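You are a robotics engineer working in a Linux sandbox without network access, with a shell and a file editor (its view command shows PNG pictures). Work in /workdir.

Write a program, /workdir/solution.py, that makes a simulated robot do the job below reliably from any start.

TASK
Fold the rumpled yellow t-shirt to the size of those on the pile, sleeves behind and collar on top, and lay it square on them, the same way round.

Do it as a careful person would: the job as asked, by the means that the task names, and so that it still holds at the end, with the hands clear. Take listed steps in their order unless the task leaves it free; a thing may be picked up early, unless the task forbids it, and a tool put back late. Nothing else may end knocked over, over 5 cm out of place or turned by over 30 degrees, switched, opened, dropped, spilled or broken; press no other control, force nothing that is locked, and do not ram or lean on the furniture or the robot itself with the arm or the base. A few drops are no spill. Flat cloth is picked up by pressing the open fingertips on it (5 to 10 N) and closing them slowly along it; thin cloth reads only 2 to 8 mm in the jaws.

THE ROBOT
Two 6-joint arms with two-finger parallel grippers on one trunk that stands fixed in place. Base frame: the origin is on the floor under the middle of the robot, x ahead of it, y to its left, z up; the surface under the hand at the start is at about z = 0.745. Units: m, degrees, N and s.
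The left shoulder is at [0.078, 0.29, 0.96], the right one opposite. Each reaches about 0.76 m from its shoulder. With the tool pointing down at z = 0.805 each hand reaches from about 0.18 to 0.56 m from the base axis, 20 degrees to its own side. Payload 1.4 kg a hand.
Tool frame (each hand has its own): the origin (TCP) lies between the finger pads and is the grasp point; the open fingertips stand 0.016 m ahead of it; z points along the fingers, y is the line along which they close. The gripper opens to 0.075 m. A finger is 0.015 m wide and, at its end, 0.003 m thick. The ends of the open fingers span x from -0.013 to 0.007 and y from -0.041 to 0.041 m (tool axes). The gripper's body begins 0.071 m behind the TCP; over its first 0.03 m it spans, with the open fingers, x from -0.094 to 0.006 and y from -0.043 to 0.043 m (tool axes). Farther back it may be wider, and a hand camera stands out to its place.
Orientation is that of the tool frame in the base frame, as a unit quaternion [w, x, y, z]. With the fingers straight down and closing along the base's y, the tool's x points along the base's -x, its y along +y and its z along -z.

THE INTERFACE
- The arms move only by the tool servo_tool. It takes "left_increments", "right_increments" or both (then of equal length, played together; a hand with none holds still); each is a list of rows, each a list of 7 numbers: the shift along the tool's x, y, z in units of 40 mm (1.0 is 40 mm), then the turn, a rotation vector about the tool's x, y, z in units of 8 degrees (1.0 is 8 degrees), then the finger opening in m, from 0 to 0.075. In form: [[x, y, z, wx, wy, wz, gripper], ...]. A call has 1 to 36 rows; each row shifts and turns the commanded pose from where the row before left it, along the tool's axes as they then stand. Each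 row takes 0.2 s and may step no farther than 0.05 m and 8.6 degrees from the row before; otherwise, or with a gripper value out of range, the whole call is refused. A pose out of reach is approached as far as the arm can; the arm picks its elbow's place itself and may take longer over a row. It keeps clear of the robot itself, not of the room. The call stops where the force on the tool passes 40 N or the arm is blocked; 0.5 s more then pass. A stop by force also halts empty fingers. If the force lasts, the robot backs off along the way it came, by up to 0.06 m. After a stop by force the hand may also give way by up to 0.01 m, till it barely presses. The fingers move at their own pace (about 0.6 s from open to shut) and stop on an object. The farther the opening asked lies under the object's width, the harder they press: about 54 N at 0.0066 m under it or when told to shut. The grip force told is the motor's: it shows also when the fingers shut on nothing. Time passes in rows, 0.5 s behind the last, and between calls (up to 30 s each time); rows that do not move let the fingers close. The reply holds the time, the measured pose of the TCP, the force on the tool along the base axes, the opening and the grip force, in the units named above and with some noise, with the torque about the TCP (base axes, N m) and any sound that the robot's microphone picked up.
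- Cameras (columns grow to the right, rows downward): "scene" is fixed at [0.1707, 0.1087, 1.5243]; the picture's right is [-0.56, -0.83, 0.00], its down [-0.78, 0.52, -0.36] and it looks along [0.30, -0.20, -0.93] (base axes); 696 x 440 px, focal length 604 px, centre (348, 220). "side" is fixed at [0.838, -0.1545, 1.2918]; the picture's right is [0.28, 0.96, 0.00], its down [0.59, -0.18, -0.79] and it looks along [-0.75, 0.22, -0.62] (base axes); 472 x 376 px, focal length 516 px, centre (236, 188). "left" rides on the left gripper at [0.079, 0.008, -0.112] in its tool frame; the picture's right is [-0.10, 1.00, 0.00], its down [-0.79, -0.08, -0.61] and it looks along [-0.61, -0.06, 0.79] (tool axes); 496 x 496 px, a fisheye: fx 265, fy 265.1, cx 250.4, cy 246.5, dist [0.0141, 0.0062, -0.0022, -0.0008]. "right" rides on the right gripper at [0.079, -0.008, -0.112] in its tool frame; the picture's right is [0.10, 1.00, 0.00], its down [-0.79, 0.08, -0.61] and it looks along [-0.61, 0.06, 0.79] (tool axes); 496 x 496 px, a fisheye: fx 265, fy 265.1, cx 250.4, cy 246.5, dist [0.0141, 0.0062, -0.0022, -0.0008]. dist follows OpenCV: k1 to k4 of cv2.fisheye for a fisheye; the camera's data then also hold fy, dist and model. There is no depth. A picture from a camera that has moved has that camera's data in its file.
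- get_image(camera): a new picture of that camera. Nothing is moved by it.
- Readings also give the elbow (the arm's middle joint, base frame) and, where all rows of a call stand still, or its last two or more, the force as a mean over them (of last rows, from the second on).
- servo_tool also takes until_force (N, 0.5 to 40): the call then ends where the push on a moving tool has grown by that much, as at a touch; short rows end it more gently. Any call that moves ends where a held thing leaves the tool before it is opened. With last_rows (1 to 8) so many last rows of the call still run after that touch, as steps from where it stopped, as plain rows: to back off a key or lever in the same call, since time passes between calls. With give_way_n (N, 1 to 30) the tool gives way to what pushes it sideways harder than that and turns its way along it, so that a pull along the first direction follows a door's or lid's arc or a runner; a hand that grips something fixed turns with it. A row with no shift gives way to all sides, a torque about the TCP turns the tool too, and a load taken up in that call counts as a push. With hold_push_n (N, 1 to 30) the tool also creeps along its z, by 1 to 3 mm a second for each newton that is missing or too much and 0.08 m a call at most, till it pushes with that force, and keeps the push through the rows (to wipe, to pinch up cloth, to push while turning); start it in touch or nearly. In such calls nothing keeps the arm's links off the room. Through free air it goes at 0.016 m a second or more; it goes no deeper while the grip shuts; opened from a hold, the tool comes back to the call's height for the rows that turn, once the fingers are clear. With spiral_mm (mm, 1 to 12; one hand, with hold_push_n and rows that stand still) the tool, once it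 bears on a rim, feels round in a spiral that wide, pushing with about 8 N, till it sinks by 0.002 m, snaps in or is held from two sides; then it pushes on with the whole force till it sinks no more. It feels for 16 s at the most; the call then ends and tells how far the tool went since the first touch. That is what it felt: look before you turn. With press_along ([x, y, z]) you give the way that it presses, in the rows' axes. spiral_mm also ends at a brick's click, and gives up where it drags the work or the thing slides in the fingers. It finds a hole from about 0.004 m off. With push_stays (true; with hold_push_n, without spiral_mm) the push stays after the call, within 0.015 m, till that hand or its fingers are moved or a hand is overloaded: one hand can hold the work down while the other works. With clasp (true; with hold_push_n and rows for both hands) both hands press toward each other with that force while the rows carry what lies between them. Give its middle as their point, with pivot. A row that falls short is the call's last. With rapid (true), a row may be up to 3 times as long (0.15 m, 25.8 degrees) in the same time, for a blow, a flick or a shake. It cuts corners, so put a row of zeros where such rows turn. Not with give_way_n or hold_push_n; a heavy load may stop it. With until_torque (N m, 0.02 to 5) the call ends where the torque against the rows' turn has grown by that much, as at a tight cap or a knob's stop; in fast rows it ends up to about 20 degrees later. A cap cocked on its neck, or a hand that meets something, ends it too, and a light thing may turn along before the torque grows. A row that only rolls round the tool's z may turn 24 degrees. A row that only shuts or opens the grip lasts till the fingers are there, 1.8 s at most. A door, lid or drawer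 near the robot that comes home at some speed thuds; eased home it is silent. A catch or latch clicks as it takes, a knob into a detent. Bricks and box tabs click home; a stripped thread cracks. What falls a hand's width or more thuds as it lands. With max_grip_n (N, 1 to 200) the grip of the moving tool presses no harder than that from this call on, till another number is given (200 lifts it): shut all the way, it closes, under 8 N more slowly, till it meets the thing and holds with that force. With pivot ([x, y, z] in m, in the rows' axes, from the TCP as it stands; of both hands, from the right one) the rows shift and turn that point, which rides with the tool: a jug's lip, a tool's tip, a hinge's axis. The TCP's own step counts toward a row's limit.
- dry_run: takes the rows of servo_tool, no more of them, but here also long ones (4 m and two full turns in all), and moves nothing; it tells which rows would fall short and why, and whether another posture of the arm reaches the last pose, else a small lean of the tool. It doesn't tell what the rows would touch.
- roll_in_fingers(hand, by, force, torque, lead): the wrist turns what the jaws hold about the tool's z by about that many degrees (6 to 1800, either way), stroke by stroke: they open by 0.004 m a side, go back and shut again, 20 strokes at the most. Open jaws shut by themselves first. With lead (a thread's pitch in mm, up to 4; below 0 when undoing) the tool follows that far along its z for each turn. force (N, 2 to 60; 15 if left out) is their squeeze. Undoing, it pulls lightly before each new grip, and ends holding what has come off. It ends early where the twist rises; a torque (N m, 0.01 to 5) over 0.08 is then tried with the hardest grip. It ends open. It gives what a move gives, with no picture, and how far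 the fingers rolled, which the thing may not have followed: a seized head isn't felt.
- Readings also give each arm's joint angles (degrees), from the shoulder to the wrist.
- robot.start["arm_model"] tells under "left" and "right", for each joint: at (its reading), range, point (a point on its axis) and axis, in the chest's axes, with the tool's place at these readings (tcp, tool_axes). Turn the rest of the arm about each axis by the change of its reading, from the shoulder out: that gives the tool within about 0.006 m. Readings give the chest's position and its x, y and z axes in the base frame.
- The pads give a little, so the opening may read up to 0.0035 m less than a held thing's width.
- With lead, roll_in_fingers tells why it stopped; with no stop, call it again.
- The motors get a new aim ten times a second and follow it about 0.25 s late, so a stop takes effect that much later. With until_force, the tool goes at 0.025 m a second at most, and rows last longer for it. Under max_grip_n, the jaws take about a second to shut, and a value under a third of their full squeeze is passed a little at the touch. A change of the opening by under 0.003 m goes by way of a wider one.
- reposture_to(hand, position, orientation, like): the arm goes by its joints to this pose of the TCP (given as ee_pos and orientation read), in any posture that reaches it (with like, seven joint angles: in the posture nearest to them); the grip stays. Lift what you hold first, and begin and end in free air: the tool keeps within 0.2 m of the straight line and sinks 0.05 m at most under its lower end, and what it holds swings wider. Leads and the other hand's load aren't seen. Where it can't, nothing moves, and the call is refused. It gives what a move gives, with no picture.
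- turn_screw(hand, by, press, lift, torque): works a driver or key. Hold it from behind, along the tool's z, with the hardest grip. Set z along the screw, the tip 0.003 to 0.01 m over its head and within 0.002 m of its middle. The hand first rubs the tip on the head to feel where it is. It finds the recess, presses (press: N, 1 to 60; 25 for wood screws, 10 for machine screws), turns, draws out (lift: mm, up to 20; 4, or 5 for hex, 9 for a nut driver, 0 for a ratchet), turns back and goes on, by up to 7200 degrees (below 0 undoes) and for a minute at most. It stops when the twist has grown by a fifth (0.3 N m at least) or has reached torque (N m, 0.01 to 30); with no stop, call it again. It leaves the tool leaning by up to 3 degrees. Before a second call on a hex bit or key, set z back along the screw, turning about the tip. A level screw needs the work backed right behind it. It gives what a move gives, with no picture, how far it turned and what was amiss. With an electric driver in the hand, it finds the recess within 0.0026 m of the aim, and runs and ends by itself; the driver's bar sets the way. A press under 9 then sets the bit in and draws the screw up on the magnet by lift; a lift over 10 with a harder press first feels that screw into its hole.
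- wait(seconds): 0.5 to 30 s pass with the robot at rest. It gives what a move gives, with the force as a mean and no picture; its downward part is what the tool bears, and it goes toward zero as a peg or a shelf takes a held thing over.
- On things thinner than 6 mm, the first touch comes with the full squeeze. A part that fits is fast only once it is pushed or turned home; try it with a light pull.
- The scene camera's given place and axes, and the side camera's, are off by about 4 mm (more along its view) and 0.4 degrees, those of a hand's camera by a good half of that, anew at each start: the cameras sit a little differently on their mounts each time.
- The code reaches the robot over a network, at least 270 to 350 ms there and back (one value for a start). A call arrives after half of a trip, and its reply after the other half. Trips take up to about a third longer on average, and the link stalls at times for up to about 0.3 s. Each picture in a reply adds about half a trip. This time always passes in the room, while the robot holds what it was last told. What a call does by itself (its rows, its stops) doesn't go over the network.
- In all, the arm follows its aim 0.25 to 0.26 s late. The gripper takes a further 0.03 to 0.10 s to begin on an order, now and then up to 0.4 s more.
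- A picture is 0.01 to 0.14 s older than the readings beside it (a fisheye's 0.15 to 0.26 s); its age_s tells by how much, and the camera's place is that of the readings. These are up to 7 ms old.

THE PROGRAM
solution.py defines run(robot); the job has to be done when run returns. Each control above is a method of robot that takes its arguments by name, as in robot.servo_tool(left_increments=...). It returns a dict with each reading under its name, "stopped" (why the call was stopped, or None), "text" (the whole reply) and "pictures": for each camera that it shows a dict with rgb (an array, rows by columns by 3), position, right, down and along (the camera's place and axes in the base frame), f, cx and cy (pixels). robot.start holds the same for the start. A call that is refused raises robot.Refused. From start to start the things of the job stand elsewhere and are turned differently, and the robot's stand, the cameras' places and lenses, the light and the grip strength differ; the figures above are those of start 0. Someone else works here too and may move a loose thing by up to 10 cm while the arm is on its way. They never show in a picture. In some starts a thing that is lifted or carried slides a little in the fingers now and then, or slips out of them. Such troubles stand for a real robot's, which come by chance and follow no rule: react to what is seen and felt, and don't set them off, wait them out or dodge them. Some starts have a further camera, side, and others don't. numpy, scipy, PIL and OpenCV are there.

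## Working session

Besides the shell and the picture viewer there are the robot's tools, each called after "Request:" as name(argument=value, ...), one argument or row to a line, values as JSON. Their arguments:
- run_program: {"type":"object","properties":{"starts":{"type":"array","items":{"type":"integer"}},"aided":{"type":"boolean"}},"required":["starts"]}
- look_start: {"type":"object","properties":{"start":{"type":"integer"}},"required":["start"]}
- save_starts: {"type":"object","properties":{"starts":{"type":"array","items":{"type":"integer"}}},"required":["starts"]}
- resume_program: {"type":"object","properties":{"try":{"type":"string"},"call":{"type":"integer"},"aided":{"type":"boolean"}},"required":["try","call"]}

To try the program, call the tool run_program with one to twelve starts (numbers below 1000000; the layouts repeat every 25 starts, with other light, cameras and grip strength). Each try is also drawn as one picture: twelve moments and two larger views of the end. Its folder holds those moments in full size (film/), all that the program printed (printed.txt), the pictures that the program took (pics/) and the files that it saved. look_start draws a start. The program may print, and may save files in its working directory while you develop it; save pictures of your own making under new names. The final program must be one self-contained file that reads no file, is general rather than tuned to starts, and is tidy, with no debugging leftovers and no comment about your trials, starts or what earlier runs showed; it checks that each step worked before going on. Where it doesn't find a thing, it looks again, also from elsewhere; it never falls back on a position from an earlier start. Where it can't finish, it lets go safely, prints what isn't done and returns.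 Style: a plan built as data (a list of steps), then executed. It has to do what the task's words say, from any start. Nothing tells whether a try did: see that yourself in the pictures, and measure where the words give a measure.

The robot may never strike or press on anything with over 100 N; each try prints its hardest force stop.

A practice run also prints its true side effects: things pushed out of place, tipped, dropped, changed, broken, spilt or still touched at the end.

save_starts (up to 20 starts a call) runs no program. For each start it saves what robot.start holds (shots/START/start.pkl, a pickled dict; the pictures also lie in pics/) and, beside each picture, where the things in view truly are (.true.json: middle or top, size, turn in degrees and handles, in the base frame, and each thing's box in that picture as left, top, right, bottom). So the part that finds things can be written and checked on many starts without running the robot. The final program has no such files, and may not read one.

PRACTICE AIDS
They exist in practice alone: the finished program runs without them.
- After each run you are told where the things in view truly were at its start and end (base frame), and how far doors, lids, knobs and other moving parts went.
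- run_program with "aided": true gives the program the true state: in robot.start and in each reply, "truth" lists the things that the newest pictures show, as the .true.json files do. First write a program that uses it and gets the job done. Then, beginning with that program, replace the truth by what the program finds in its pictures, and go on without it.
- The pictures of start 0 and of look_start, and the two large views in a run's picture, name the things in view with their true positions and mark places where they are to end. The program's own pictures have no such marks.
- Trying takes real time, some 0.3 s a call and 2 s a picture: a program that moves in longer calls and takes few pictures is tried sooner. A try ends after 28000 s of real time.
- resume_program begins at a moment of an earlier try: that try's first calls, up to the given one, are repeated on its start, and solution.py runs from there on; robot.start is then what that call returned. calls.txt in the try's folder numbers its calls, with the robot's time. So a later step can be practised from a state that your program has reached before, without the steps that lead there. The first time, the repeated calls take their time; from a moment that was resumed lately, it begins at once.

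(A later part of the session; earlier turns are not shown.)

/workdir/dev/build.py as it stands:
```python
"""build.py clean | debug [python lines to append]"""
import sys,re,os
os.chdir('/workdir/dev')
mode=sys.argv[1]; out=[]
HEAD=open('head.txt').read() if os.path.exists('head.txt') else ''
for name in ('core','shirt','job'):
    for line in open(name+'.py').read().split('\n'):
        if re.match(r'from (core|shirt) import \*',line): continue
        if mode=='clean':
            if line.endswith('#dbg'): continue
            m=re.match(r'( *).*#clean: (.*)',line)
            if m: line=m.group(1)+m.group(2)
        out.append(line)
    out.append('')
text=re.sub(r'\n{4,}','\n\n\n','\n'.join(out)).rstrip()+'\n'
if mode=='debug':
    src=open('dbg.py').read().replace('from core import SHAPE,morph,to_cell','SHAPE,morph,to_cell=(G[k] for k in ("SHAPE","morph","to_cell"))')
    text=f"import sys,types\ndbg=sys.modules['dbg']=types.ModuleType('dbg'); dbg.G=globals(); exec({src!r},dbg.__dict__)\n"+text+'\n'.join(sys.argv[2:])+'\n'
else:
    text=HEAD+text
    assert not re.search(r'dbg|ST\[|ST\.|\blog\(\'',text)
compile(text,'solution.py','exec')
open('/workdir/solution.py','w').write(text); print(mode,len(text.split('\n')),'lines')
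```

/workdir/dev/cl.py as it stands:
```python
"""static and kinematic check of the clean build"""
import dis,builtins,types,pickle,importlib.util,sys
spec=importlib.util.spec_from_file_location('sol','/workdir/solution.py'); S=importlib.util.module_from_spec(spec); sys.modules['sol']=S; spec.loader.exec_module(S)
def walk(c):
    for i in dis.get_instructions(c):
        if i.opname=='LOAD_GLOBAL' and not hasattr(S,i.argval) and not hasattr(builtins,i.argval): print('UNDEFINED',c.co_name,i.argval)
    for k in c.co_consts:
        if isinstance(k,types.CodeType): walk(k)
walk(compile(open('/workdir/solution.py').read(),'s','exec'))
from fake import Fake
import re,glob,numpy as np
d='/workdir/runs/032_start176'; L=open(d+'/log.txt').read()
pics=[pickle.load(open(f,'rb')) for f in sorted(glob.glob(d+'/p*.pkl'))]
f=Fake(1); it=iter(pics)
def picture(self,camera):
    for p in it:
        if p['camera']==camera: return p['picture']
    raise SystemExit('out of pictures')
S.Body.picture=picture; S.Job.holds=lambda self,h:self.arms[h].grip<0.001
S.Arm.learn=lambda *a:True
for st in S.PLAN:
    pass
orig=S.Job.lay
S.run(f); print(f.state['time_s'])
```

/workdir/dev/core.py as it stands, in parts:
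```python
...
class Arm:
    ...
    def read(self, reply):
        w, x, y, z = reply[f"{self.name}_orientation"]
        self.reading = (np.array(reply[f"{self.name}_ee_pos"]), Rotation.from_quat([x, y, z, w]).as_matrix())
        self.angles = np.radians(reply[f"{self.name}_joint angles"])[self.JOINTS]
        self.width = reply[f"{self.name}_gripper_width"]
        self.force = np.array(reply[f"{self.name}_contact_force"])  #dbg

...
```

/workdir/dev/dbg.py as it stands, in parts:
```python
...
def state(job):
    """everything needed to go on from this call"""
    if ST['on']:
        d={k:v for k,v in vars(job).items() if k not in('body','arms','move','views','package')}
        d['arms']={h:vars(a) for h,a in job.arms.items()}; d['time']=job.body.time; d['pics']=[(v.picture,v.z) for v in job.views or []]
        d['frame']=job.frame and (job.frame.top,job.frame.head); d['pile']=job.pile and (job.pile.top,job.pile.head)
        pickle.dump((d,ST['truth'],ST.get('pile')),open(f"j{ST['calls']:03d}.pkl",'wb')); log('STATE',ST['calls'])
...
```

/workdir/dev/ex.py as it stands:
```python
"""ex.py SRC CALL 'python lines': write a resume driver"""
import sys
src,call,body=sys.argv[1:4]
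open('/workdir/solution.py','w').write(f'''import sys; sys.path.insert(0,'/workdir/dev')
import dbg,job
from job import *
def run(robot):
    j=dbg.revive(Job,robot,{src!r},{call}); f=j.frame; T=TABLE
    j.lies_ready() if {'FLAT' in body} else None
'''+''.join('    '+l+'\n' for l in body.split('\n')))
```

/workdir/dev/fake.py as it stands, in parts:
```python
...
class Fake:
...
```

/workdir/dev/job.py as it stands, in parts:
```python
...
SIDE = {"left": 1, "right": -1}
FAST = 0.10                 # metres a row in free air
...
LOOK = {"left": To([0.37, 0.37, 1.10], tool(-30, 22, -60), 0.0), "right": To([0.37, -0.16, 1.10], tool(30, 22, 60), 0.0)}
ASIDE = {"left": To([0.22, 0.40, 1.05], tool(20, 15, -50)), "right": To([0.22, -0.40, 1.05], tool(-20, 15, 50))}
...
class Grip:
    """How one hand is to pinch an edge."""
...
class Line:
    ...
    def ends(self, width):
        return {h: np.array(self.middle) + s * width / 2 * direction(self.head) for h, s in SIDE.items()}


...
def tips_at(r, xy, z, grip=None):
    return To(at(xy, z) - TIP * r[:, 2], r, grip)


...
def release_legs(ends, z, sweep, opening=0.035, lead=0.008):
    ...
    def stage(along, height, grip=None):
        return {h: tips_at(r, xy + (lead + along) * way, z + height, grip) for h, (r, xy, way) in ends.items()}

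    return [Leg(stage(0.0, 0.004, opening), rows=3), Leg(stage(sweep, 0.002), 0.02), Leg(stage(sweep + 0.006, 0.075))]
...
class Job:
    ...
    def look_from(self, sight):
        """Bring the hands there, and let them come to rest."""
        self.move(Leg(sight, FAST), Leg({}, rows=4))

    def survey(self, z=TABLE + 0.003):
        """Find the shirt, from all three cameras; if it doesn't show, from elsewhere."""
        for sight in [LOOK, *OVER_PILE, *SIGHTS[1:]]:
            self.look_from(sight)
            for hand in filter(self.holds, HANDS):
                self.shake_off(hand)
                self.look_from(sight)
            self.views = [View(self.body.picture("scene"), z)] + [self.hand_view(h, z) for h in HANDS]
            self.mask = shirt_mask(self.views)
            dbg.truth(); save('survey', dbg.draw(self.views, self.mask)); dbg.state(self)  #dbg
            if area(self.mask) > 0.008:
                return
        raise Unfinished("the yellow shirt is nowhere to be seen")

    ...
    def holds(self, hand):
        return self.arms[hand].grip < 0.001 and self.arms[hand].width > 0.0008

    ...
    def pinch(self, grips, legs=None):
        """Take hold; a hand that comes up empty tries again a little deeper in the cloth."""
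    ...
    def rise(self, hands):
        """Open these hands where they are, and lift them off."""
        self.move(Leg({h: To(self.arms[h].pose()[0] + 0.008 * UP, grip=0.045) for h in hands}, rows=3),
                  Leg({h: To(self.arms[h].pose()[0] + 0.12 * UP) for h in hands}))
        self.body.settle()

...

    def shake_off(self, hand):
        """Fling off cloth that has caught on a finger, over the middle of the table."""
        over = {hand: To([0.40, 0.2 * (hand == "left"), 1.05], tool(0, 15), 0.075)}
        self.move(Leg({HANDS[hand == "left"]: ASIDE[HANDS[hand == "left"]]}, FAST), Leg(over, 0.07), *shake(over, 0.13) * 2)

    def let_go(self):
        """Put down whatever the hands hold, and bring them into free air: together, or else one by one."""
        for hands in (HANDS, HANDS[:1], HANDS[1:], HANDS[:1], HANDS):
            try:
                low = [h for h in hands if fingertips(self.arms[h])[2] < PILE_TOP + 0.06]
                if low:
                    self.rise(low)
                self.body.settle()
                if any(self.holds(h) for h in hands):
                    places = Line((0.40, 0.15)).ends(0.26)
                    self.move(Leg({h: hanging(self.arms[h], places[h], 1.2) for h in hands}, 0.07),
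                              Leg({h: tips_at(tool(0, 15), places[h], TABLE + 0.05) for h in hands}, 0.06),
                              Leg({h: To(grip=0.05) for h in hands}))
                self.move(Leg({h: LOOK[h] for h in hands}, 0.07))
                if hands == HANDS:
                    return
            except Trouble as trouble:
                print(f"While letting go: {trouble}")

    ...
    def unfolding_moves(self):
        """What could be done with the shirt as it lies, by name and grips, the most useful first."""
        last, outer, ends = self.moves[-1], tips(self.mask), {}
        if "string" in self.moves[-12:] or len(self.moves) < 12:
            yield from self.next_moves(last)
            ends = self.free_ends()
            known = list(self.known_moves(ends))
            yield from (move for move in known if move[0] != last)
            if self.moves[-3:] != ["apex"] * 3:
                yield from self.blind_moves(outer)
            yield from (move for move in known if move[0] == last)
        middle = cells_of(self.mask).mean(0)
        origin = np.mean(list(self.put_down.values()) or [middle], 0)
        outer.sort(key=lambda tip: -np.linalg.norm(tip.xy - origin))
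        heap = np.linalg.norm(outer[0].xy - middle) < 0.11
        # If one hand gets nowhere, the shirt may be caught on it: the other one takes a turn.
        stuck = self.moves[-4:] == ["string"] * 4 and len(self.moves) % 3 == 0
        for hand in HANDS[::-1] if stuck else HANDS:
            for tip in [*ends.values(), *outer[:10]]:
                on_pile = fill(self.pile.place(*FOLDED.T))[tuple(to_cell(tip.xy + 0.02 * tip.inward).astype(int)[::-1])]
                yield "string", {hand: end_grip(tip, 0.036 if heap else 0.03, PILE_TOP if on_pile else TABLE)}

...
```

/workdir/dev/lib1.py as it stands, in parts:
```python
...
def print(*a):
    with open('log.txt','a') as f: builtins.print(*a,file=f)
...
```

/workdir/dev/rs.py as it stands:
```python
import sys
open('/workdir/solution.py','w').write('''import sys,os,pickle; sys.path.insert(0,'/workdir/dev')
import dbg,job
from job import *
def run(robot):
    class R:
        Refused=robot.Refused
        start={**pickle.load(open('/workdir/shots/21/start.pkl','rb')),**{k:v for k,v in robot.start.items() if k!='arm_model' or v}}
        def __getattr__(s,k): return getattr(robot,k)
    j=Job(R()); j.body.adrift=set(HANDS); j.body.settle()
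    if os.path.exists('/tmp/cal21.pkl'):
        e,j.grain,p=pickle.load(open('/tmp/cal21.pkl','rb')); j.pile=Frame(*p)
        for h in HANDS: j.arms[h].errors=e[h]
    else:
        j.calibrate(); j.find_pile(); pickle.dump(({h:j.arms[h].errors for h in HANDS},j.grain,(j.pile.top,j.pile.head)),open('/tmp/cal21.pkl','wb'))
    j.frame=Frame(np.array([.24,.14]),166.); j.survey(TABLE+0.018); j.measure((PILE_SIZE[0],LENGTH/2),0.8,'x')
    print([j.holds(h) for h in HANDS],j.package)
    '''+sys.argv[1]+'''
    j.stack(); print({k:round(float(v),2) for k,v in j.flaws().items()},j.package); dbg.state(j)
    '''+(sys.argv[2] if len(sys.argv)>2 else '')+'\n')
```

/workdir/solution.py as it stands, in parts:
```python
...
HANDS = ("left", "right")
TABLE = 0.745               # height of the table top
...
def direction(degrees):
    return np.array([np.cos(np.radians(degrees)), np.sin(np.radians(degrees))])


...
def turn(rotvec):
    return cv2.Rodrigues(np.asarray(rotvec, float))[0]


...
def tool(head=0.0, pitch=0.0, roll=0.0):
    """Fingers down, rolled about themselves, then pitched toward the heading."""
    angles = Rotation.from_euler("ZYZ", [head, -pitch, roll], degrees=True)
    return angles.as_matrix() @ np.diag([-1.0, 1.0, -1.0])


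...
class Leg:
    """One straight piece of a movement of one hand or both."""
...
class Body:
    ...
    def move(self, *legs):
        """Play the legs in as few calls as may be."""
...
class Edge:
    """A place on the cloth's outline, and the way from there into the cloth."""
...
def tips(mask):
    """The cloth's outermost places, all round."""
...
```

View /workdir/pics/v.jpg

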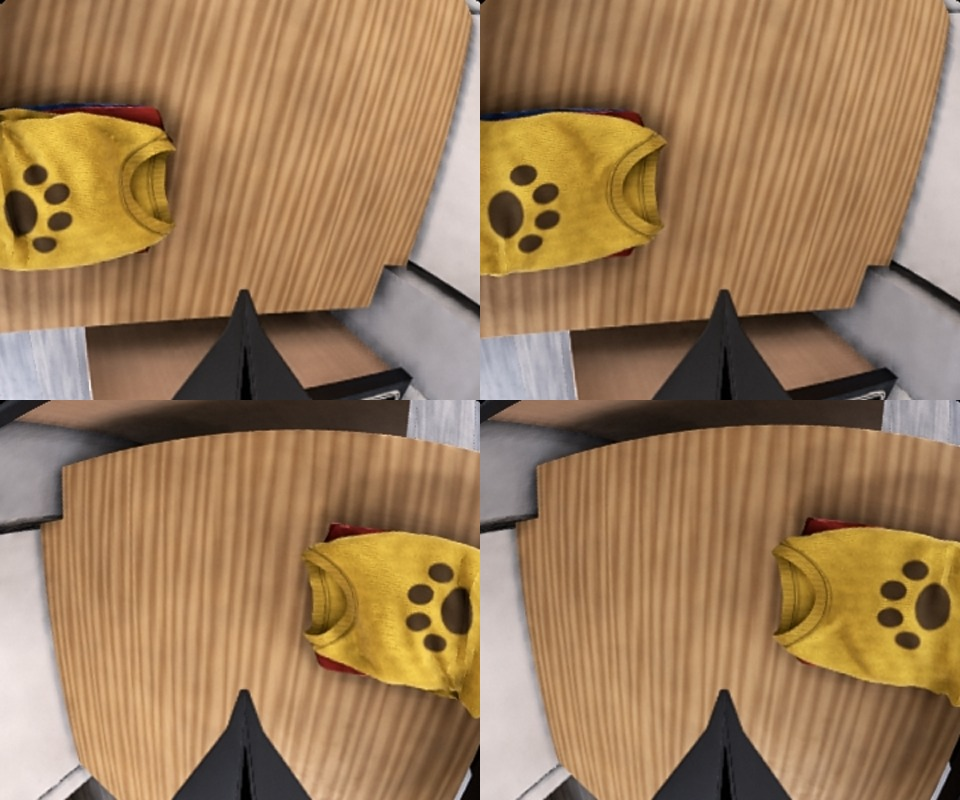

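```bash
cd /workdir/dev; python3 - <<'E'
j=open('job.py').read()
a="        return {h: tips_at(r, xy + (lead + along) * way, z + height, grip) for h, (r, xy, way) in ends.items()}\n"
assert j.count(a)==1
j=j.replace(a,"""        return {h: tips_at(r, xy + (lead + along) * way, z + height + opening / 2 * abs(r[2, 1]), grip)
                for h, (r, xy, way) in ends.items()}
""")
open('job.py','w').write(j)
E
python3 ft.py | grep -c ok; python3 rs.py "pass"
```

```text
12
```

Request:
resume_program(
  try="035_start21",
  call=109,
)

```text
start 21: the program ran to its end; ended at 291 s after 17 calls; force stops 0; side effects: none; picture: runs/039_start21/film.png
truly, at the start (base frame, m): small yellow t-shirt middle [0.385, 0.145, 0.779], its own corners (two of the hem, then the upper outer ends) [[0.317, 0.145, 0.747], [0.374, 0.146, 0.746], [0.415, 0.051, 0.746], [0.327, 0.227, 0.751]], the middle of its top edge [0.477, 0.139, 0.746], 21% lying open; folded red t-shirt middle [0.313, -0.277, 0.776], turned -89.0 degrees; folded blue t-shirt middle [0.311, -0.274, 0.755], turned -91.0 degrees
truly, at the end (base frame, m): small yellow t-shirt middle [0.286, -0.276, 0.804], its own corners (two of the hem, then the upper outer ends) [[0.333, -0.242, 0.796], [0.353, -0.294, 0.792], [0.267, -0.247, 0.803], [0.297, -0.241, 0.813]], the middle of its top edge [0.423, -0.275, 0.791], 26% lying open; folded red t-shirt middle [0.313, -0.277, 0.776], turned -89.0 degrees; folded blue t-shirt middle [0.311, -0.274, 0.755], turned -91.0 degrees
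[False, False] Package(frame=Frame(top=array([0.25470819, 0.16681232]), head=np.float64(165.6601434697743)), size=(np.float64(0.18438737532747915), np.float64(0.21269230598490277)), share=np.float64(0.9258814102564102), jut=np.float64(0.012658836620579969))
{'it is not square': 0.85, 'it is not smooth': 0.85, 'it is smaller than the pile': 0.95, 'it is larger than the pile': 0.69, 'something sticks out': 0.98, "it is off the pile's edges": 0.63, 'its front is off the middle': 0.63} Package(frame=Frame(top=array([ 0.43323232, -0.26789339]), head=np.float64(3.5048264298064566)), size=(np.float64(0.16418478145779505), np.float64(0.24373571489984952)), share=np.float64(0.9152908805031447), jut=np.float64(0.014639527301015323))
```

```bash
cd /workdir; cp dev/final_v7.py solution.py; d=$(ls -d runs/0*_start21 | tail -1); echo $d; grep TXT $d/log.txt; cd dev; cat > cmp.py <<'E'
import cv2,numpy as np,sys,glob
ims=[cv2.resize(cv2.imread(glob.glob(f'/workdir/runs/{d}_start21/d*_end.jpg')[0])[190:360,360:530],(510,510),interpolation=cv2.INTER_CUBIC) for d in sys.argv[1:]]
cv2.imwrite('/workdir/pics/v.jpg',np.hstack(ims),[1,92])
E
python3 cmp.py 038 039
```

```text
runs/039_start21
```

View /workdir/pics/v.jpg

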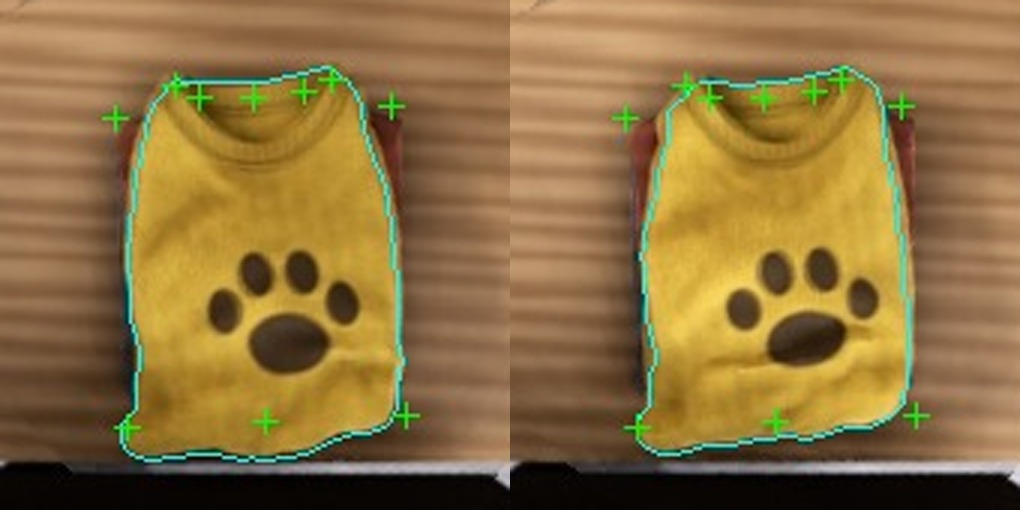

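```bash
cd /workdir/dev; python3 build.py clean; timeout 200 python3 cl.py | tail -2; cp ../solution.py final_v8.py; cp job.py job_v8.py; for d in ../runs/03[12]_*; do grep -B1 "pic scene" $d/log.txt | grep -E " w[1-9]" | head -2 | sed "s#^#$d #" | cut -c1-170; done
```

```text
clean 1481 lines
The shirt lies folded on the pile, 0.180 m wide and 0.229 m long.
330.8
../runs/031_start161 #44 [1141s cpu13.9 t=102.2] n=3 | l [0.302, 0.412, 0.761] e[-68, 42, -339] F[0, 1, 1] w6.4 | r [0.443, 0.073, 0.767] e[73, 233, -333] F[1, 0, 1] w3.8
../runs/032_start182 #37 [551s cpu17.0 t=80.2] n=8 | l [0.369, 0.373, 1.097] e[-1, 3, -3] F[-2, 0, -4] w1.7 | r [0.369, -0.162, 1.101] e[-1, -2, 1] F[-4, -2, -5] w0.0
../runs/032_start182 #46 [972s cpu19.6 t=106.9] n=8 | l [0.368, 0.371, 1.096] e[-2, 1, -4] F[-2, 0, -4] w1.7 | r [0.369, -0.16, 1.105] e[-1, 0, 5] F[-3, -2, -3] w0.0
```

```bash
cd /workdir/dev; ls ../runs/032_start182/j0[34]*; sed -n 38,42p ../runs/032_start182/calls.txt; python3 ex.py 032_start182 40 "print('held',j.holds('left'))
j.shake_off('left'); save('open',j.body.picture('left')['rgb']); j.look_from(LOOK); print('after shake',j.holds('left'),j.arms['left'].width); save('look',j.body.picture('left')['rgb'])
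if j.holds('left'):
    r=tool(0,10); P=lambda x,y,z,g=None:{'left':tips_at(r,(x,y),T+z,g)}
    j.move(Leg(P(0.5,0.25,0.05,0.06),0.08),Leg(P(0.5,0.25,0.0)),Leg(P(0.38,0.25,0.0)),Leg(P(0.38,0.25,0.15)))
    j.look_from(LOOK); print('after rub',j.holds('left')); save('rub',j.body.picture('left')['rgb'])"; python3 -c "import ast;ast.parse(open('/workdir/solution.py').read())"
```

```text
../runs/032_start182/j031.pkl
../runs/032_start182/j040.pkl
../runs/032_start182/j049.pkl
38 80.5 s get_image
39 81.1 s get_image
40 82.5 s get_image
41 85.3 s servo_tool
42 85.7 s dry_run
```

Request:
resume_program(
  try="032_start182",
  call=40,
)

```text
start 182: the program ran to its end; ended at 100 s after 7 calls; force stops 0; side effects: small tee is still touched; picture: runs/040_start182/film.png
truly, at the start (base frame, m): small yellow t-shirt middle [0.374, 0.14, 0.779], its own corners (two of the hem, then the upper outer ends) [[0.383, 0.177, 0.747], [0.396, 0.12, 0.747], [0.386, 0.041, 0.746], [0.319, 0.177, 0.746]], the middle of its top edge [0.38, 0.109, 0.803], 19% lying open; folded red t-shirt middle [0.399, -0.279, 0.776], turned -104.0 degrees; folded blue t-shirt middle [0.398, -0.277, 0.755], turned -107.0 degrees
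truly, at the end (base frame, m): small yellow t-shirt middle [0.374, 0.344, 0.818], its own corners (two of the hem, then the upper outer ends) [[0.374, 0.357, 0.842], [0.376, 0.354, 0.998], [0.376, 0.325, 0.746], [0.498, 0.406, 0.751]], the middle of its top edge [0.346, 0.223, 0.754], 22% lying open; folded red t-shirt middle [0.399, -0.279, 0.776], turned -104.0 degrees; folded blue t-shirt middle [0.398, -0.277, 0.755], turned -107.0 degrees
held True
after shake True 0.0014
after rub True
```

```bash
cd /workdir; cp dev/final_v8.py solution.py; d=$(ls -d runs/0*_start182 | tail -1); echo $d; cut -c1-200 $d/log.txt; python3 -c "
import cv2,glob,numpy as np
cv2.imwrite('pics/v.jpg',np.hstack([cv2.imread(f) for f in sorted(glob.glob('$d/d*.jpg'))]))"
```

```text
runs/040_start182
#41 [807s cpu0.9 t=87.8] n=20 | l [0.403, 0.197, 1.05] e[3, -3, 0] F[1, 1, 1] w75.1 | r [0.226, -0.402, 1.05] e[6, -2, 0] F[2, -2, 3] w0.0
#42 pic left
saved 1 open
#43 [835s cpu1.0 t=91.3] n=10 | l [0.371, 0.371, 1.1] e[1, 1, 0] F[2, 0, 2] w1.4 | r [0.37, -0.162, 1.101] e[0, -2, 1] F[-2, -1, -4] w0.0
#44 pic left
saved 2 look
#45 [876s cpu1.0 t=96.2] n=17 | l [0.375, 0.251, 0.904] e[-2, 1, -7] F[0, 2, -3] w60.5
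#46 [898s cpu1.1 t=99.1] n=10 | l [0.368, 0.37, 1.093] e[-2, 0, -7] F[0, -1, -2] w1.4 | r [0.37, -0.162, 1.101] e[0, -2, 1] F[-2, -1, -3] w0.0
#47 pic left
saved 3 rub
```

View /workdir/pics/v.jpg

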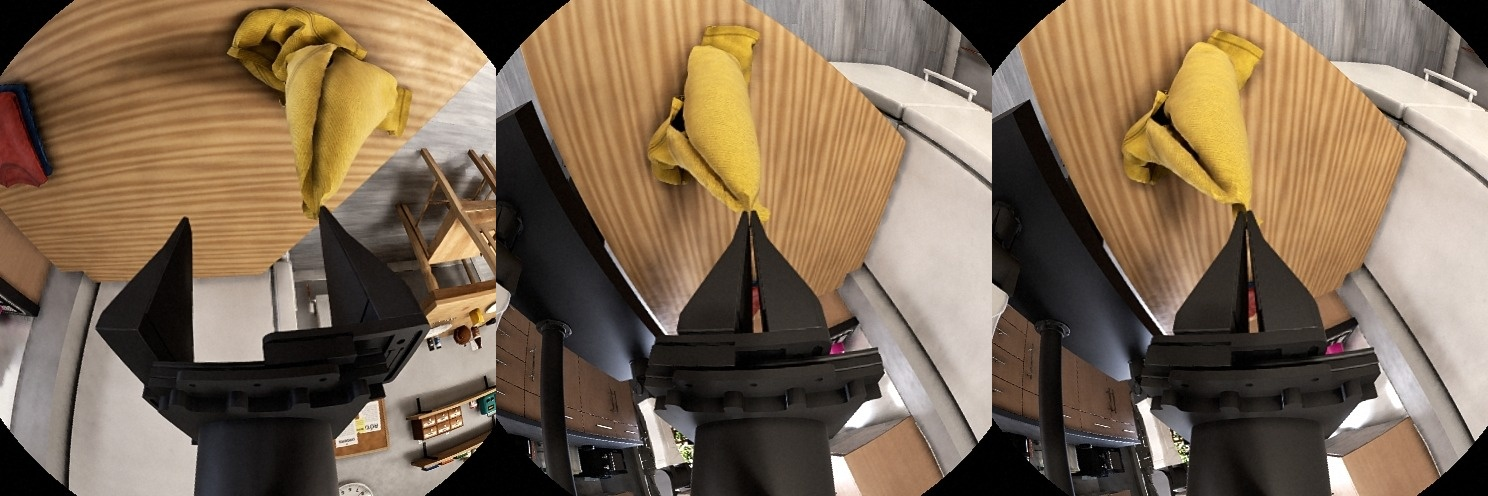

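```bash
cd /workdir/dev; python3 - <<'E'
import re
j=open('job.py').read()
a=j.index("    def shake_off(self, hand):"); b=j.index("    def let_go(self):")
j=j[:a]+'''    def pull_off(self, hand):
        """Free a finger on which the cloth has caught: draw the shirt out, and let the other hand hold it back."""
        other, s = HANDS[hand == "left"], SIDE[hand]
        r = tool(-60 * s, 20)

        def reach(along, height, grip=None):
            return {hand: tips_at(r, (0.42, 0.15 + s * along), TABLE + height, grip)}

        self.move(Leg({other: ASIDE[other]}, FAST), Leg(reach(-0.15, 0.33), 0.07), Leg(reach(0.19, 0.04), 0.06))
        self.pinch({other: Grip(Edge(np.array([0.39, 0.15 - s * 0.04]), direction(0.0)), (90.0 * s,), 10, 0.06, 0.06)})
        self.move(Leg(reach(0.19, 0.06, 0.05), rows=2), Leg(reach(0.27, 0.25), 0.025))
        self.rise([other])

'''+j[b:]
j=j.replace("self.shake_off(hand)","self.pull_off(hand)")
open('job.py','w').write(j)
E
python3 - <<'E'
from fake import *
import dbg; dbg.ST['verbose']=False
from job import *
f=Fake(21); j=Job(f); j.look_from(LOOK)
for h in HANDS: j.pull_off(h); j.look_from(LOOK); print(repr(f.state['text']),j.body.time)
E
python3 ex.py 032_start182 40 "try: j.pull_off('left')
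except Trouble as e: print('trouble',e); j.let_go()
j.look_from(LOOK); print('after pull',j.holds('left'),j.holds('right')); save('look',j.body.picture('left')['rgb'])"; python3 -c "import ast;ast.parse(open('/workdir/solution.py').read())"
```

```text
'' 20.5
'' 37.5
```

Request:
resume_program(
  try="032_start182",
  call=40,
)

```text
start 182: the program ran to its end; ended at 103 s after 8 calls; force stops 0; side effects: small tee is still touched; picture: runs/041_start182/film.png
truly, at the start (base frame, m): small yellow t-shirt middle [0.374, 0.14, 0.779], its own corners (two of the hem, then the upper outer ends) [[0.383, 0.177, 0.747], [0.396, 0.12, 0.747], [0.386, 0.041, 0.746], [0.319, 0.177, 0.746]], the middle of its top edge [0.38, 0.109, 0.803], 19% lying open; folded red t-shirt middle [0.399, -0.279, 0.776], turned -104.0 degrees; folded blue t-shirt middle [0.398, -0.277, 0.755], turned -107.0 degrees
truly, at the end (base frame, m): small yellow t-shirt middle [0.402, 0.31, 0.82], its own corners (two of the hem, then the upper outer ends) [[0.415, 0.313, 0.85], [0.401, 0.354, 1.01], [0.36, 0.346, 0.746], [0.488, 0.373, 0.748]], the middle of its top edge [0.396, 0.178, 0.747], 22% lying open; folded red t-shirt middle [0.399, -0.279, 0.776], turned -104.0 degrees; folded blue t-shirt middle [0.398, -0.277, 0.755], turned -107.0 degrees
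after pull True False
```

```bash
cd /workdir; cp dev/final_v8.py solution.py; d=$(ls -d runs/0*_start182 | tail -1); echo $d; cut -c1-220 $d/log.txt; cp $d/d001_look.jpg pics/v.jpg
```

```text
runs/041_start182
#41 [47s cpu0.7 t=87.6] n=18 | l [0.419, 0.347, 0.803] e[1, 3, 3] F[-3, -2, 2] w1.7 | r [0.227, -0.404, 1.05] e[7, -4, 0] F[2, 0, 2] w0.0
#42 [63s cpu0.8 t=89.4] n=2 | r [0.226, -0.403, 1.049] e[6, -3, -1] F[1, 0, 2] w66.0
   axes right [0.42 0.11] wanted [90.] got 89 23
#43 dry 16 ok
#44 [116s cpu1.0 t=94.4] n=16 | r [0.438, 0.108, 0.774] e[10, 12, 27] F[3, 3, 5] w10.9
#45 [167s cpu1.0 t=97.5] n=11 | l [0.408, 0.393, 0.998] e[-9, -32, -12] F[-7, -10, -10] w49.6
#46 [189s cpu1.1 t=99.6] n=6 | r [0.446, 0.151, 0.904] e[3, 0, -5] F[4, 5, 0] w44.5
#47 [209s cpu1.1 t=102.3] n=8 | l [0.371, 0.371, 1.099] e[1, 1, -1] F[1, 1, 1] w1.4 | r [0.373, -0.156, 1.105] e[3, 4, 5] F[-2, 0, -2] w0.0
#48 pic left
saved 1 look
```

View /workdir/pics/v.jpg

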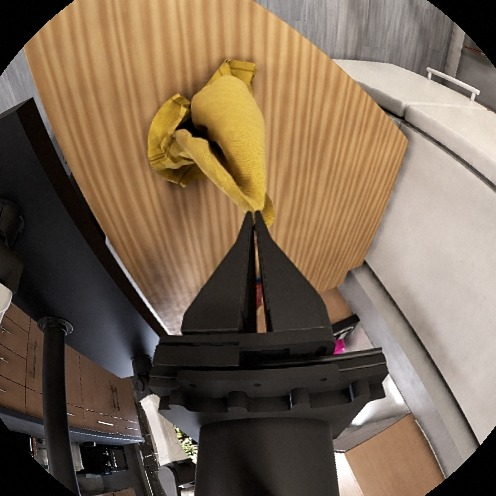

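```bash
cd /workdir/dev; cp job.py job_pull.py; python3 - <<'E'
j=open('job.py').read()
a=j.index("    def pull_off(self, hand):"); b=j.index("    def let_go(self):")
j=j[:a]+j[b:]
def sub(t,a,b):
    assert t.count(a)==1,(t.count(a),a); return t.replace(a,b)
j=sub(j,'''            for hand in filter(self.holds, HANDS):
                self.pull_off(hand)
                self.look_from(sight)
''','')
j=sub(j,'''        # If one hand gets nowhere, the shirt may be caught on it: the other one takes a turn.
        stuck = self.moves[-4:] == ["string"] * 4 and len(self.moves) % 3 == 0
''','''        # If the shirt has caught on the left hand, or that hand gets nowhere, the right one takes a turn.
        stuck = caught or self.moves[-4:] == ["string"] * 4 and len(self.moves) % 3 == 0
''')
j=sub(j,"last, outer, ends = self.moves[-1], tips(self.mask), {}","last, outer, ends, caught = self.moves[-1], tips(self.mask), {}, self.holds(\"left\")")
open('job.py','w').write(j)
E
python3 build.py clean; timeout 100 python3 cl.py | tail -2; cp ../solution.py final_v9.py; cp job.py job_v9.py
python3 ex.py 032_start182 40 "def P(along,height,grip=None,r=tool(-60,20)): return {'left':tips_at(r,(0.42,0.15+along),T+height,grip)}
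j.move(Leg({'right':ASIDE['right']},FAST),Leg(P(-0.15,0.33),0.07),Leg(P(0.19,0.04),0.06))
j.pinch({'right':Grip(Edge(np.array([0.39,0.11]),direction(0.0)),(90.0,),10,0.06,0.06)})
for name,r in (('along',tool(-75,45)),('roll+',tool(-60,10,80)),('roll-',tool(-60,10,-80))):
    try:
        j.move(Leg(P(0.22,0.16,0.05,r),0.06),Leg(P(0.27,0.25,0.05,r)),Leg(P(0.305,0.295,0.05,r),0.015))
        a=j.arms['left']; lag=np.linalg.norm(a.pose()[0]-a.aim()[0]); print(name,round(lag,3),a.force,j.holds('right'))
        if lag<0.015: break
    except Trouble as e: print(name,'trouble',e); break
j.rise(['right']); j.look_from(LOOK); print('after pull',j.holds('left'),j.holds('right'))"; python3 -c "import ast;ast.parse(open('/workdir/solution.py').read())"
```

```text
clean 1473 lines
The shirt lies folded on the pile, 0.180 m wide and 0.229 m long.
207.7
```

Request:
resume_program(
  try="032_start182",
  call=40,
)

```text
start 182: the program ran to its end; ended at 111 s after 9 calls; force stops 0; side effects: small tee is still touched; picture: runs/042_start182/film.png
truly, at the start (base frame, m): small yellow t-shirt middle [0.374, 0.14, 0.779], its own corners (two of the hem, then the upper outer ends) [[0.383, 0.177, 0.747], [0.396, 0.12, 0.747], [0.386, 0.041, 0.746], [0.319, 0.177, 0.746]], the middle of its top edge [0.38, 0.109, 0.803], 19% lying open; folded red t-shirt middle [0.399, -0.279, 0.776], turned -104.0 degrees; folded blue t-shirt middle [0.398, -0.277, 0.755], turned -107.0 degrees
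truly, at the end (base frame, m): small yellow t-shirt middle [0.405, 0.301, 0.818], its own corners (two of the hem, then the upper outer ends) [[0.414, 0.315, 0.855], [0.395, 0.34, 1.006], [0.382, 0.34, 0.746], [0.488, 0.365, 0.748]], the middle of its top edge [0.395, 0.175, 0.747], 23% lying open; folded red t-shirt middle [0.399, -0.279, 0.776], turned -104.0 degrees; folded blue t-shirt middle [0.398, -0.277, 0.755], turned -107.0 degrees
along 0.045 [ -3.2 -11.2 -13.3] True
roll+ 0.047 [  0.  -10.  -11.9] True
roll- 0.054 [ -6.1  -9.8 -11.4] True
after pull True False
```

```bash
cd /workdir; cp dev/final_v9.py solution.py; d=$(ls -d runs/0*_start182 | tail -1); cut -c1-220 $d/log.txt
```

```text
#41 [36s cpu0.8 t=87.4] n=18 | l [0.419, 0.347, 0.803] e[2, 2, 3] F[-3, -2, 1] w1.7 | r [0.225, -0.403, 1.049] e[5, -3, -1] F[1, 0, 2] w0.0
#42 [46s cpu0.8 t=89.1] n=2 | r [0.225, -0.403, 1.049] e[5, -3, -1] F[0, 1, 0] w66.0
   axes right [0.42 0.11] wanted [90.] got 89 23
#43 dry 16 ok
#44 [90s cpu1.0 t=94.0] n=16 | r [0.434, 0.108, 0.773] e[6, 12, 26] F[-8, -7, 6] w9.9
#45 [129s cpu1.0 t=97.1] n=11 | l [0.418, 0.43, 1.023] e[1, -36, -28] F[-3, -11, -13] w50.0
#46 [170s cpu1.1 t=101.2] n=16 | l [0.425, 0.416, 1.033] e[7, -41, -22] F[0, -10, -12] w50.0
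#47 [223s cpu1.1 t=105.9] n=19 | l [0.41, 0.418, 1.019] e[-8, -38, -37] F[-6, -10, -11] w50.7
#48 [243s cpu1.2 t=108.0] n=6 | r [0.446, 0.164, 0.92] e[1, 3, 4] F[-2, -2, 1] w45.6
#49 [260s cpu1.2 t=110.7] n=8 | l [0.371, 0.369, 1.095] e[1, -1, -5] F[1, 0, -3] w1.7 | r [0.372, -0.159, 1.101] e[2, 1, 1] F[-1, 0, -2] w0.0
```

```bash
cd /workdir; cmp solution.py dev/final_v9.py && echo same; diff runs/035_start12/solution.py solution.py; grep -nE "dbg|ST\b|open\(|pickle|sys\.|truth" solution.py; awk 'length>130' solution.py | wc -l; (cd dev; timeout 100 python3 cl.py | tail -2; python3 ft.py | grep -c " ok "); cmp solution.py dev/final_v9.py && echo same
```

```text
same
778a779
> TRUNK = 0.208               # the least x that the fingertips reach low in front of the trunk
780,781c781,782
< LAST_ROUND = 1400.0         # seconds; after this time a shirt that is not quite neat is not folded anew
< TIME_LIMIT = 1900.0         # seconds; after this time no further unfolding move is begun
---
> LAST_ROUND = 2600.0         # seconds; after this time a shirt that is not quite neat is not folded anew
> TIME_LIMIT = 3100.0         # seconds; after this time no further unfolding move is begun
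886,887c887,888
< def carrying(arms, frame, down, z, half):
<     """Both hands hold one edge of the folded shirt, across the frame, leaning toward each other."""
---
> def carrying(arms, frame, down, z, half, backs=(0.0, 0.0)):
>     """Both hands hold one edge of the folded shirt, across the frame, leaning toward each other and so far back."""
889c890
<     for h, s in SIDE.items():
---
>     for (h, s), back in zip(SIDE.items(), backs):
896c897,898
<         poses[h] = tips_at(turn(forward * np.cross(at(direction(bearing), 0.0), UP)) @ tool(head, pitch), xy, z)
---
>         r = turn(forward * np.cross(at(direction(bearing), 0.0), UP)) @ tool(head, pitch)
>         poses[h] = tips_at(turn([0.0, np.radians(back), 0.0]) @ r, xy, z)
926c928,929
<         return {h: tips_at(r, xy + (lead + along) * way, z + height, grip) for h, (r, xy, way) in ends.items()}
---
>         return {h: tips_at(r, xy + (lead + along) * way, z + height + opening / 2 * abs(r[2, 1]), grip)
>                 for h, (r, xy, way) in ends.items()}
1184c1187
<         last, outer, ends = self.moves[-1], tips(self.mask), {}
---
>         last, outer, ends, caught = self.moves[-1], tips(self.mask), {}, self.holds("left")
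1197,1198c1200,1201
<         # If one hand gets nowhere, the shirt may be caught on it: the other one takes a turn.
<         stuck = self.moves[-4:] == ["string"] * 4 and len(self.moves) % 3 == 0
---
>         # If the shirt has caught on the left hand, or that hand gets nowhere, the right one takes a turn.
>         stuck = caught or self.moves[-4:] == ["string"] * 4 and len(self.moves) % 3 == 0
1268c1271
<         return (share > 0.86 and chest > 0.95 and skirt > 0.92 and not self.face_up()
---
>         return (share > 0.86 and chest > 0.945 and skirt > 0.9 and not self.face_up()
1356c1359
<         if self.body.time < LAST_ROUND and (self.package.size[0] > PILE_SIZE[0] + 0.018 or self.package.jut > 0.013):
---
>         if self.body.time < LAST_ROUND and (self.package.size[0] > PILE_SIZE[0] + 0.022 or self.package.jut > 0.021):
1368,1369c1371,1372
<         def over(frame, down, z):
<             return carrying(self.arms, frame, down, z, half)
---
>         def over(frame, down, z, backs=(0.0, 0.0)):
>             return carrying(self.arms, frame, down, z, half, backs)
1372c1375,1379
<         g, last = Frame(self.pile.place(0.006, 0.0), self.pile.head), 0.092 + length / 2
---
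>         last = 0.092 + length / 2
>         # Close to the trunk the wrists lean away from it, and the shirt is laid a little farther out.
>         room = self.pile.place(0.006 + np.array([half, -half]), last + 0.027)[:, 0] - TRUNK
>         backs = np.interp(room, [0.0, 0.027], [24, 0])
>         g = Frame(self.pile.place(0.006, np.clip(room.min(), -0.016, 0.0)), self.pile.head)
1374,1375c1381,1383
<         end = over(g, last, PILE_TOP + 0.02)
<         self.carry(Leg(over(g, 0.015, PILE_TOP + 0.2), 0.02), Leg(over(g, last - 0.03, PILE_TOP + 0.052), 0.025), Leg(end, 0.02))
---
>         end = over(g, last, PILE_TOP + 0.02, backs)
>         self.carry(Leg(over(g, 0.015, PILE_TOP + 0.2), 0.02), Leg(over(g, last - 0.03, PILE_TOP + 0.052, backs), 0.025),
>                    Leg(end, 0.02))
1398c1406
<                 "it is smaller than the pile": np.subtract(PILE_SIZE, shirt.size).max() / 0.018,
---
>                 "it is smaller than the pile": np.subtract(PILE_SIZE, shirt.size).max() / 0.023,
1412c1420
<         allowed, shares = np.interp(self.body.time, [LAST_ROUND / 2, LAST_ROUND], [0.85, 1.0]), self.flaws()
---
>         allowed, shares = np.interp(self.body.time, [LAST_ROUND / 4, LAST_ROUND / 2], [0.9, 1.0]), self.flaws()
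774:FAST = 0.10                 # metres a row in free air
922:    return [Leg(stages[0], FAST), Leg(stages[1]), Leg(stages[2]), Leg(stages[3], rows=3), Leg(stages[4], rows=4)]
978:        self.move(Leg(sight, FAST), Leg({}, rows=4))
992:        self.move(Leg(PARK, FAST))
1306:            self.move(*fold_legs(self.arms, {hand: (axes, to)}, 0.55 * out + 0.01, z, sweep), Leg({hand: LOOK[hand]}, FAST))
1428:        self.move(Leg(PARK, FAST))
0
The shirt lies folded on the pile, 0.180 m wide and 0.229 m long.
207.7
12
same
```

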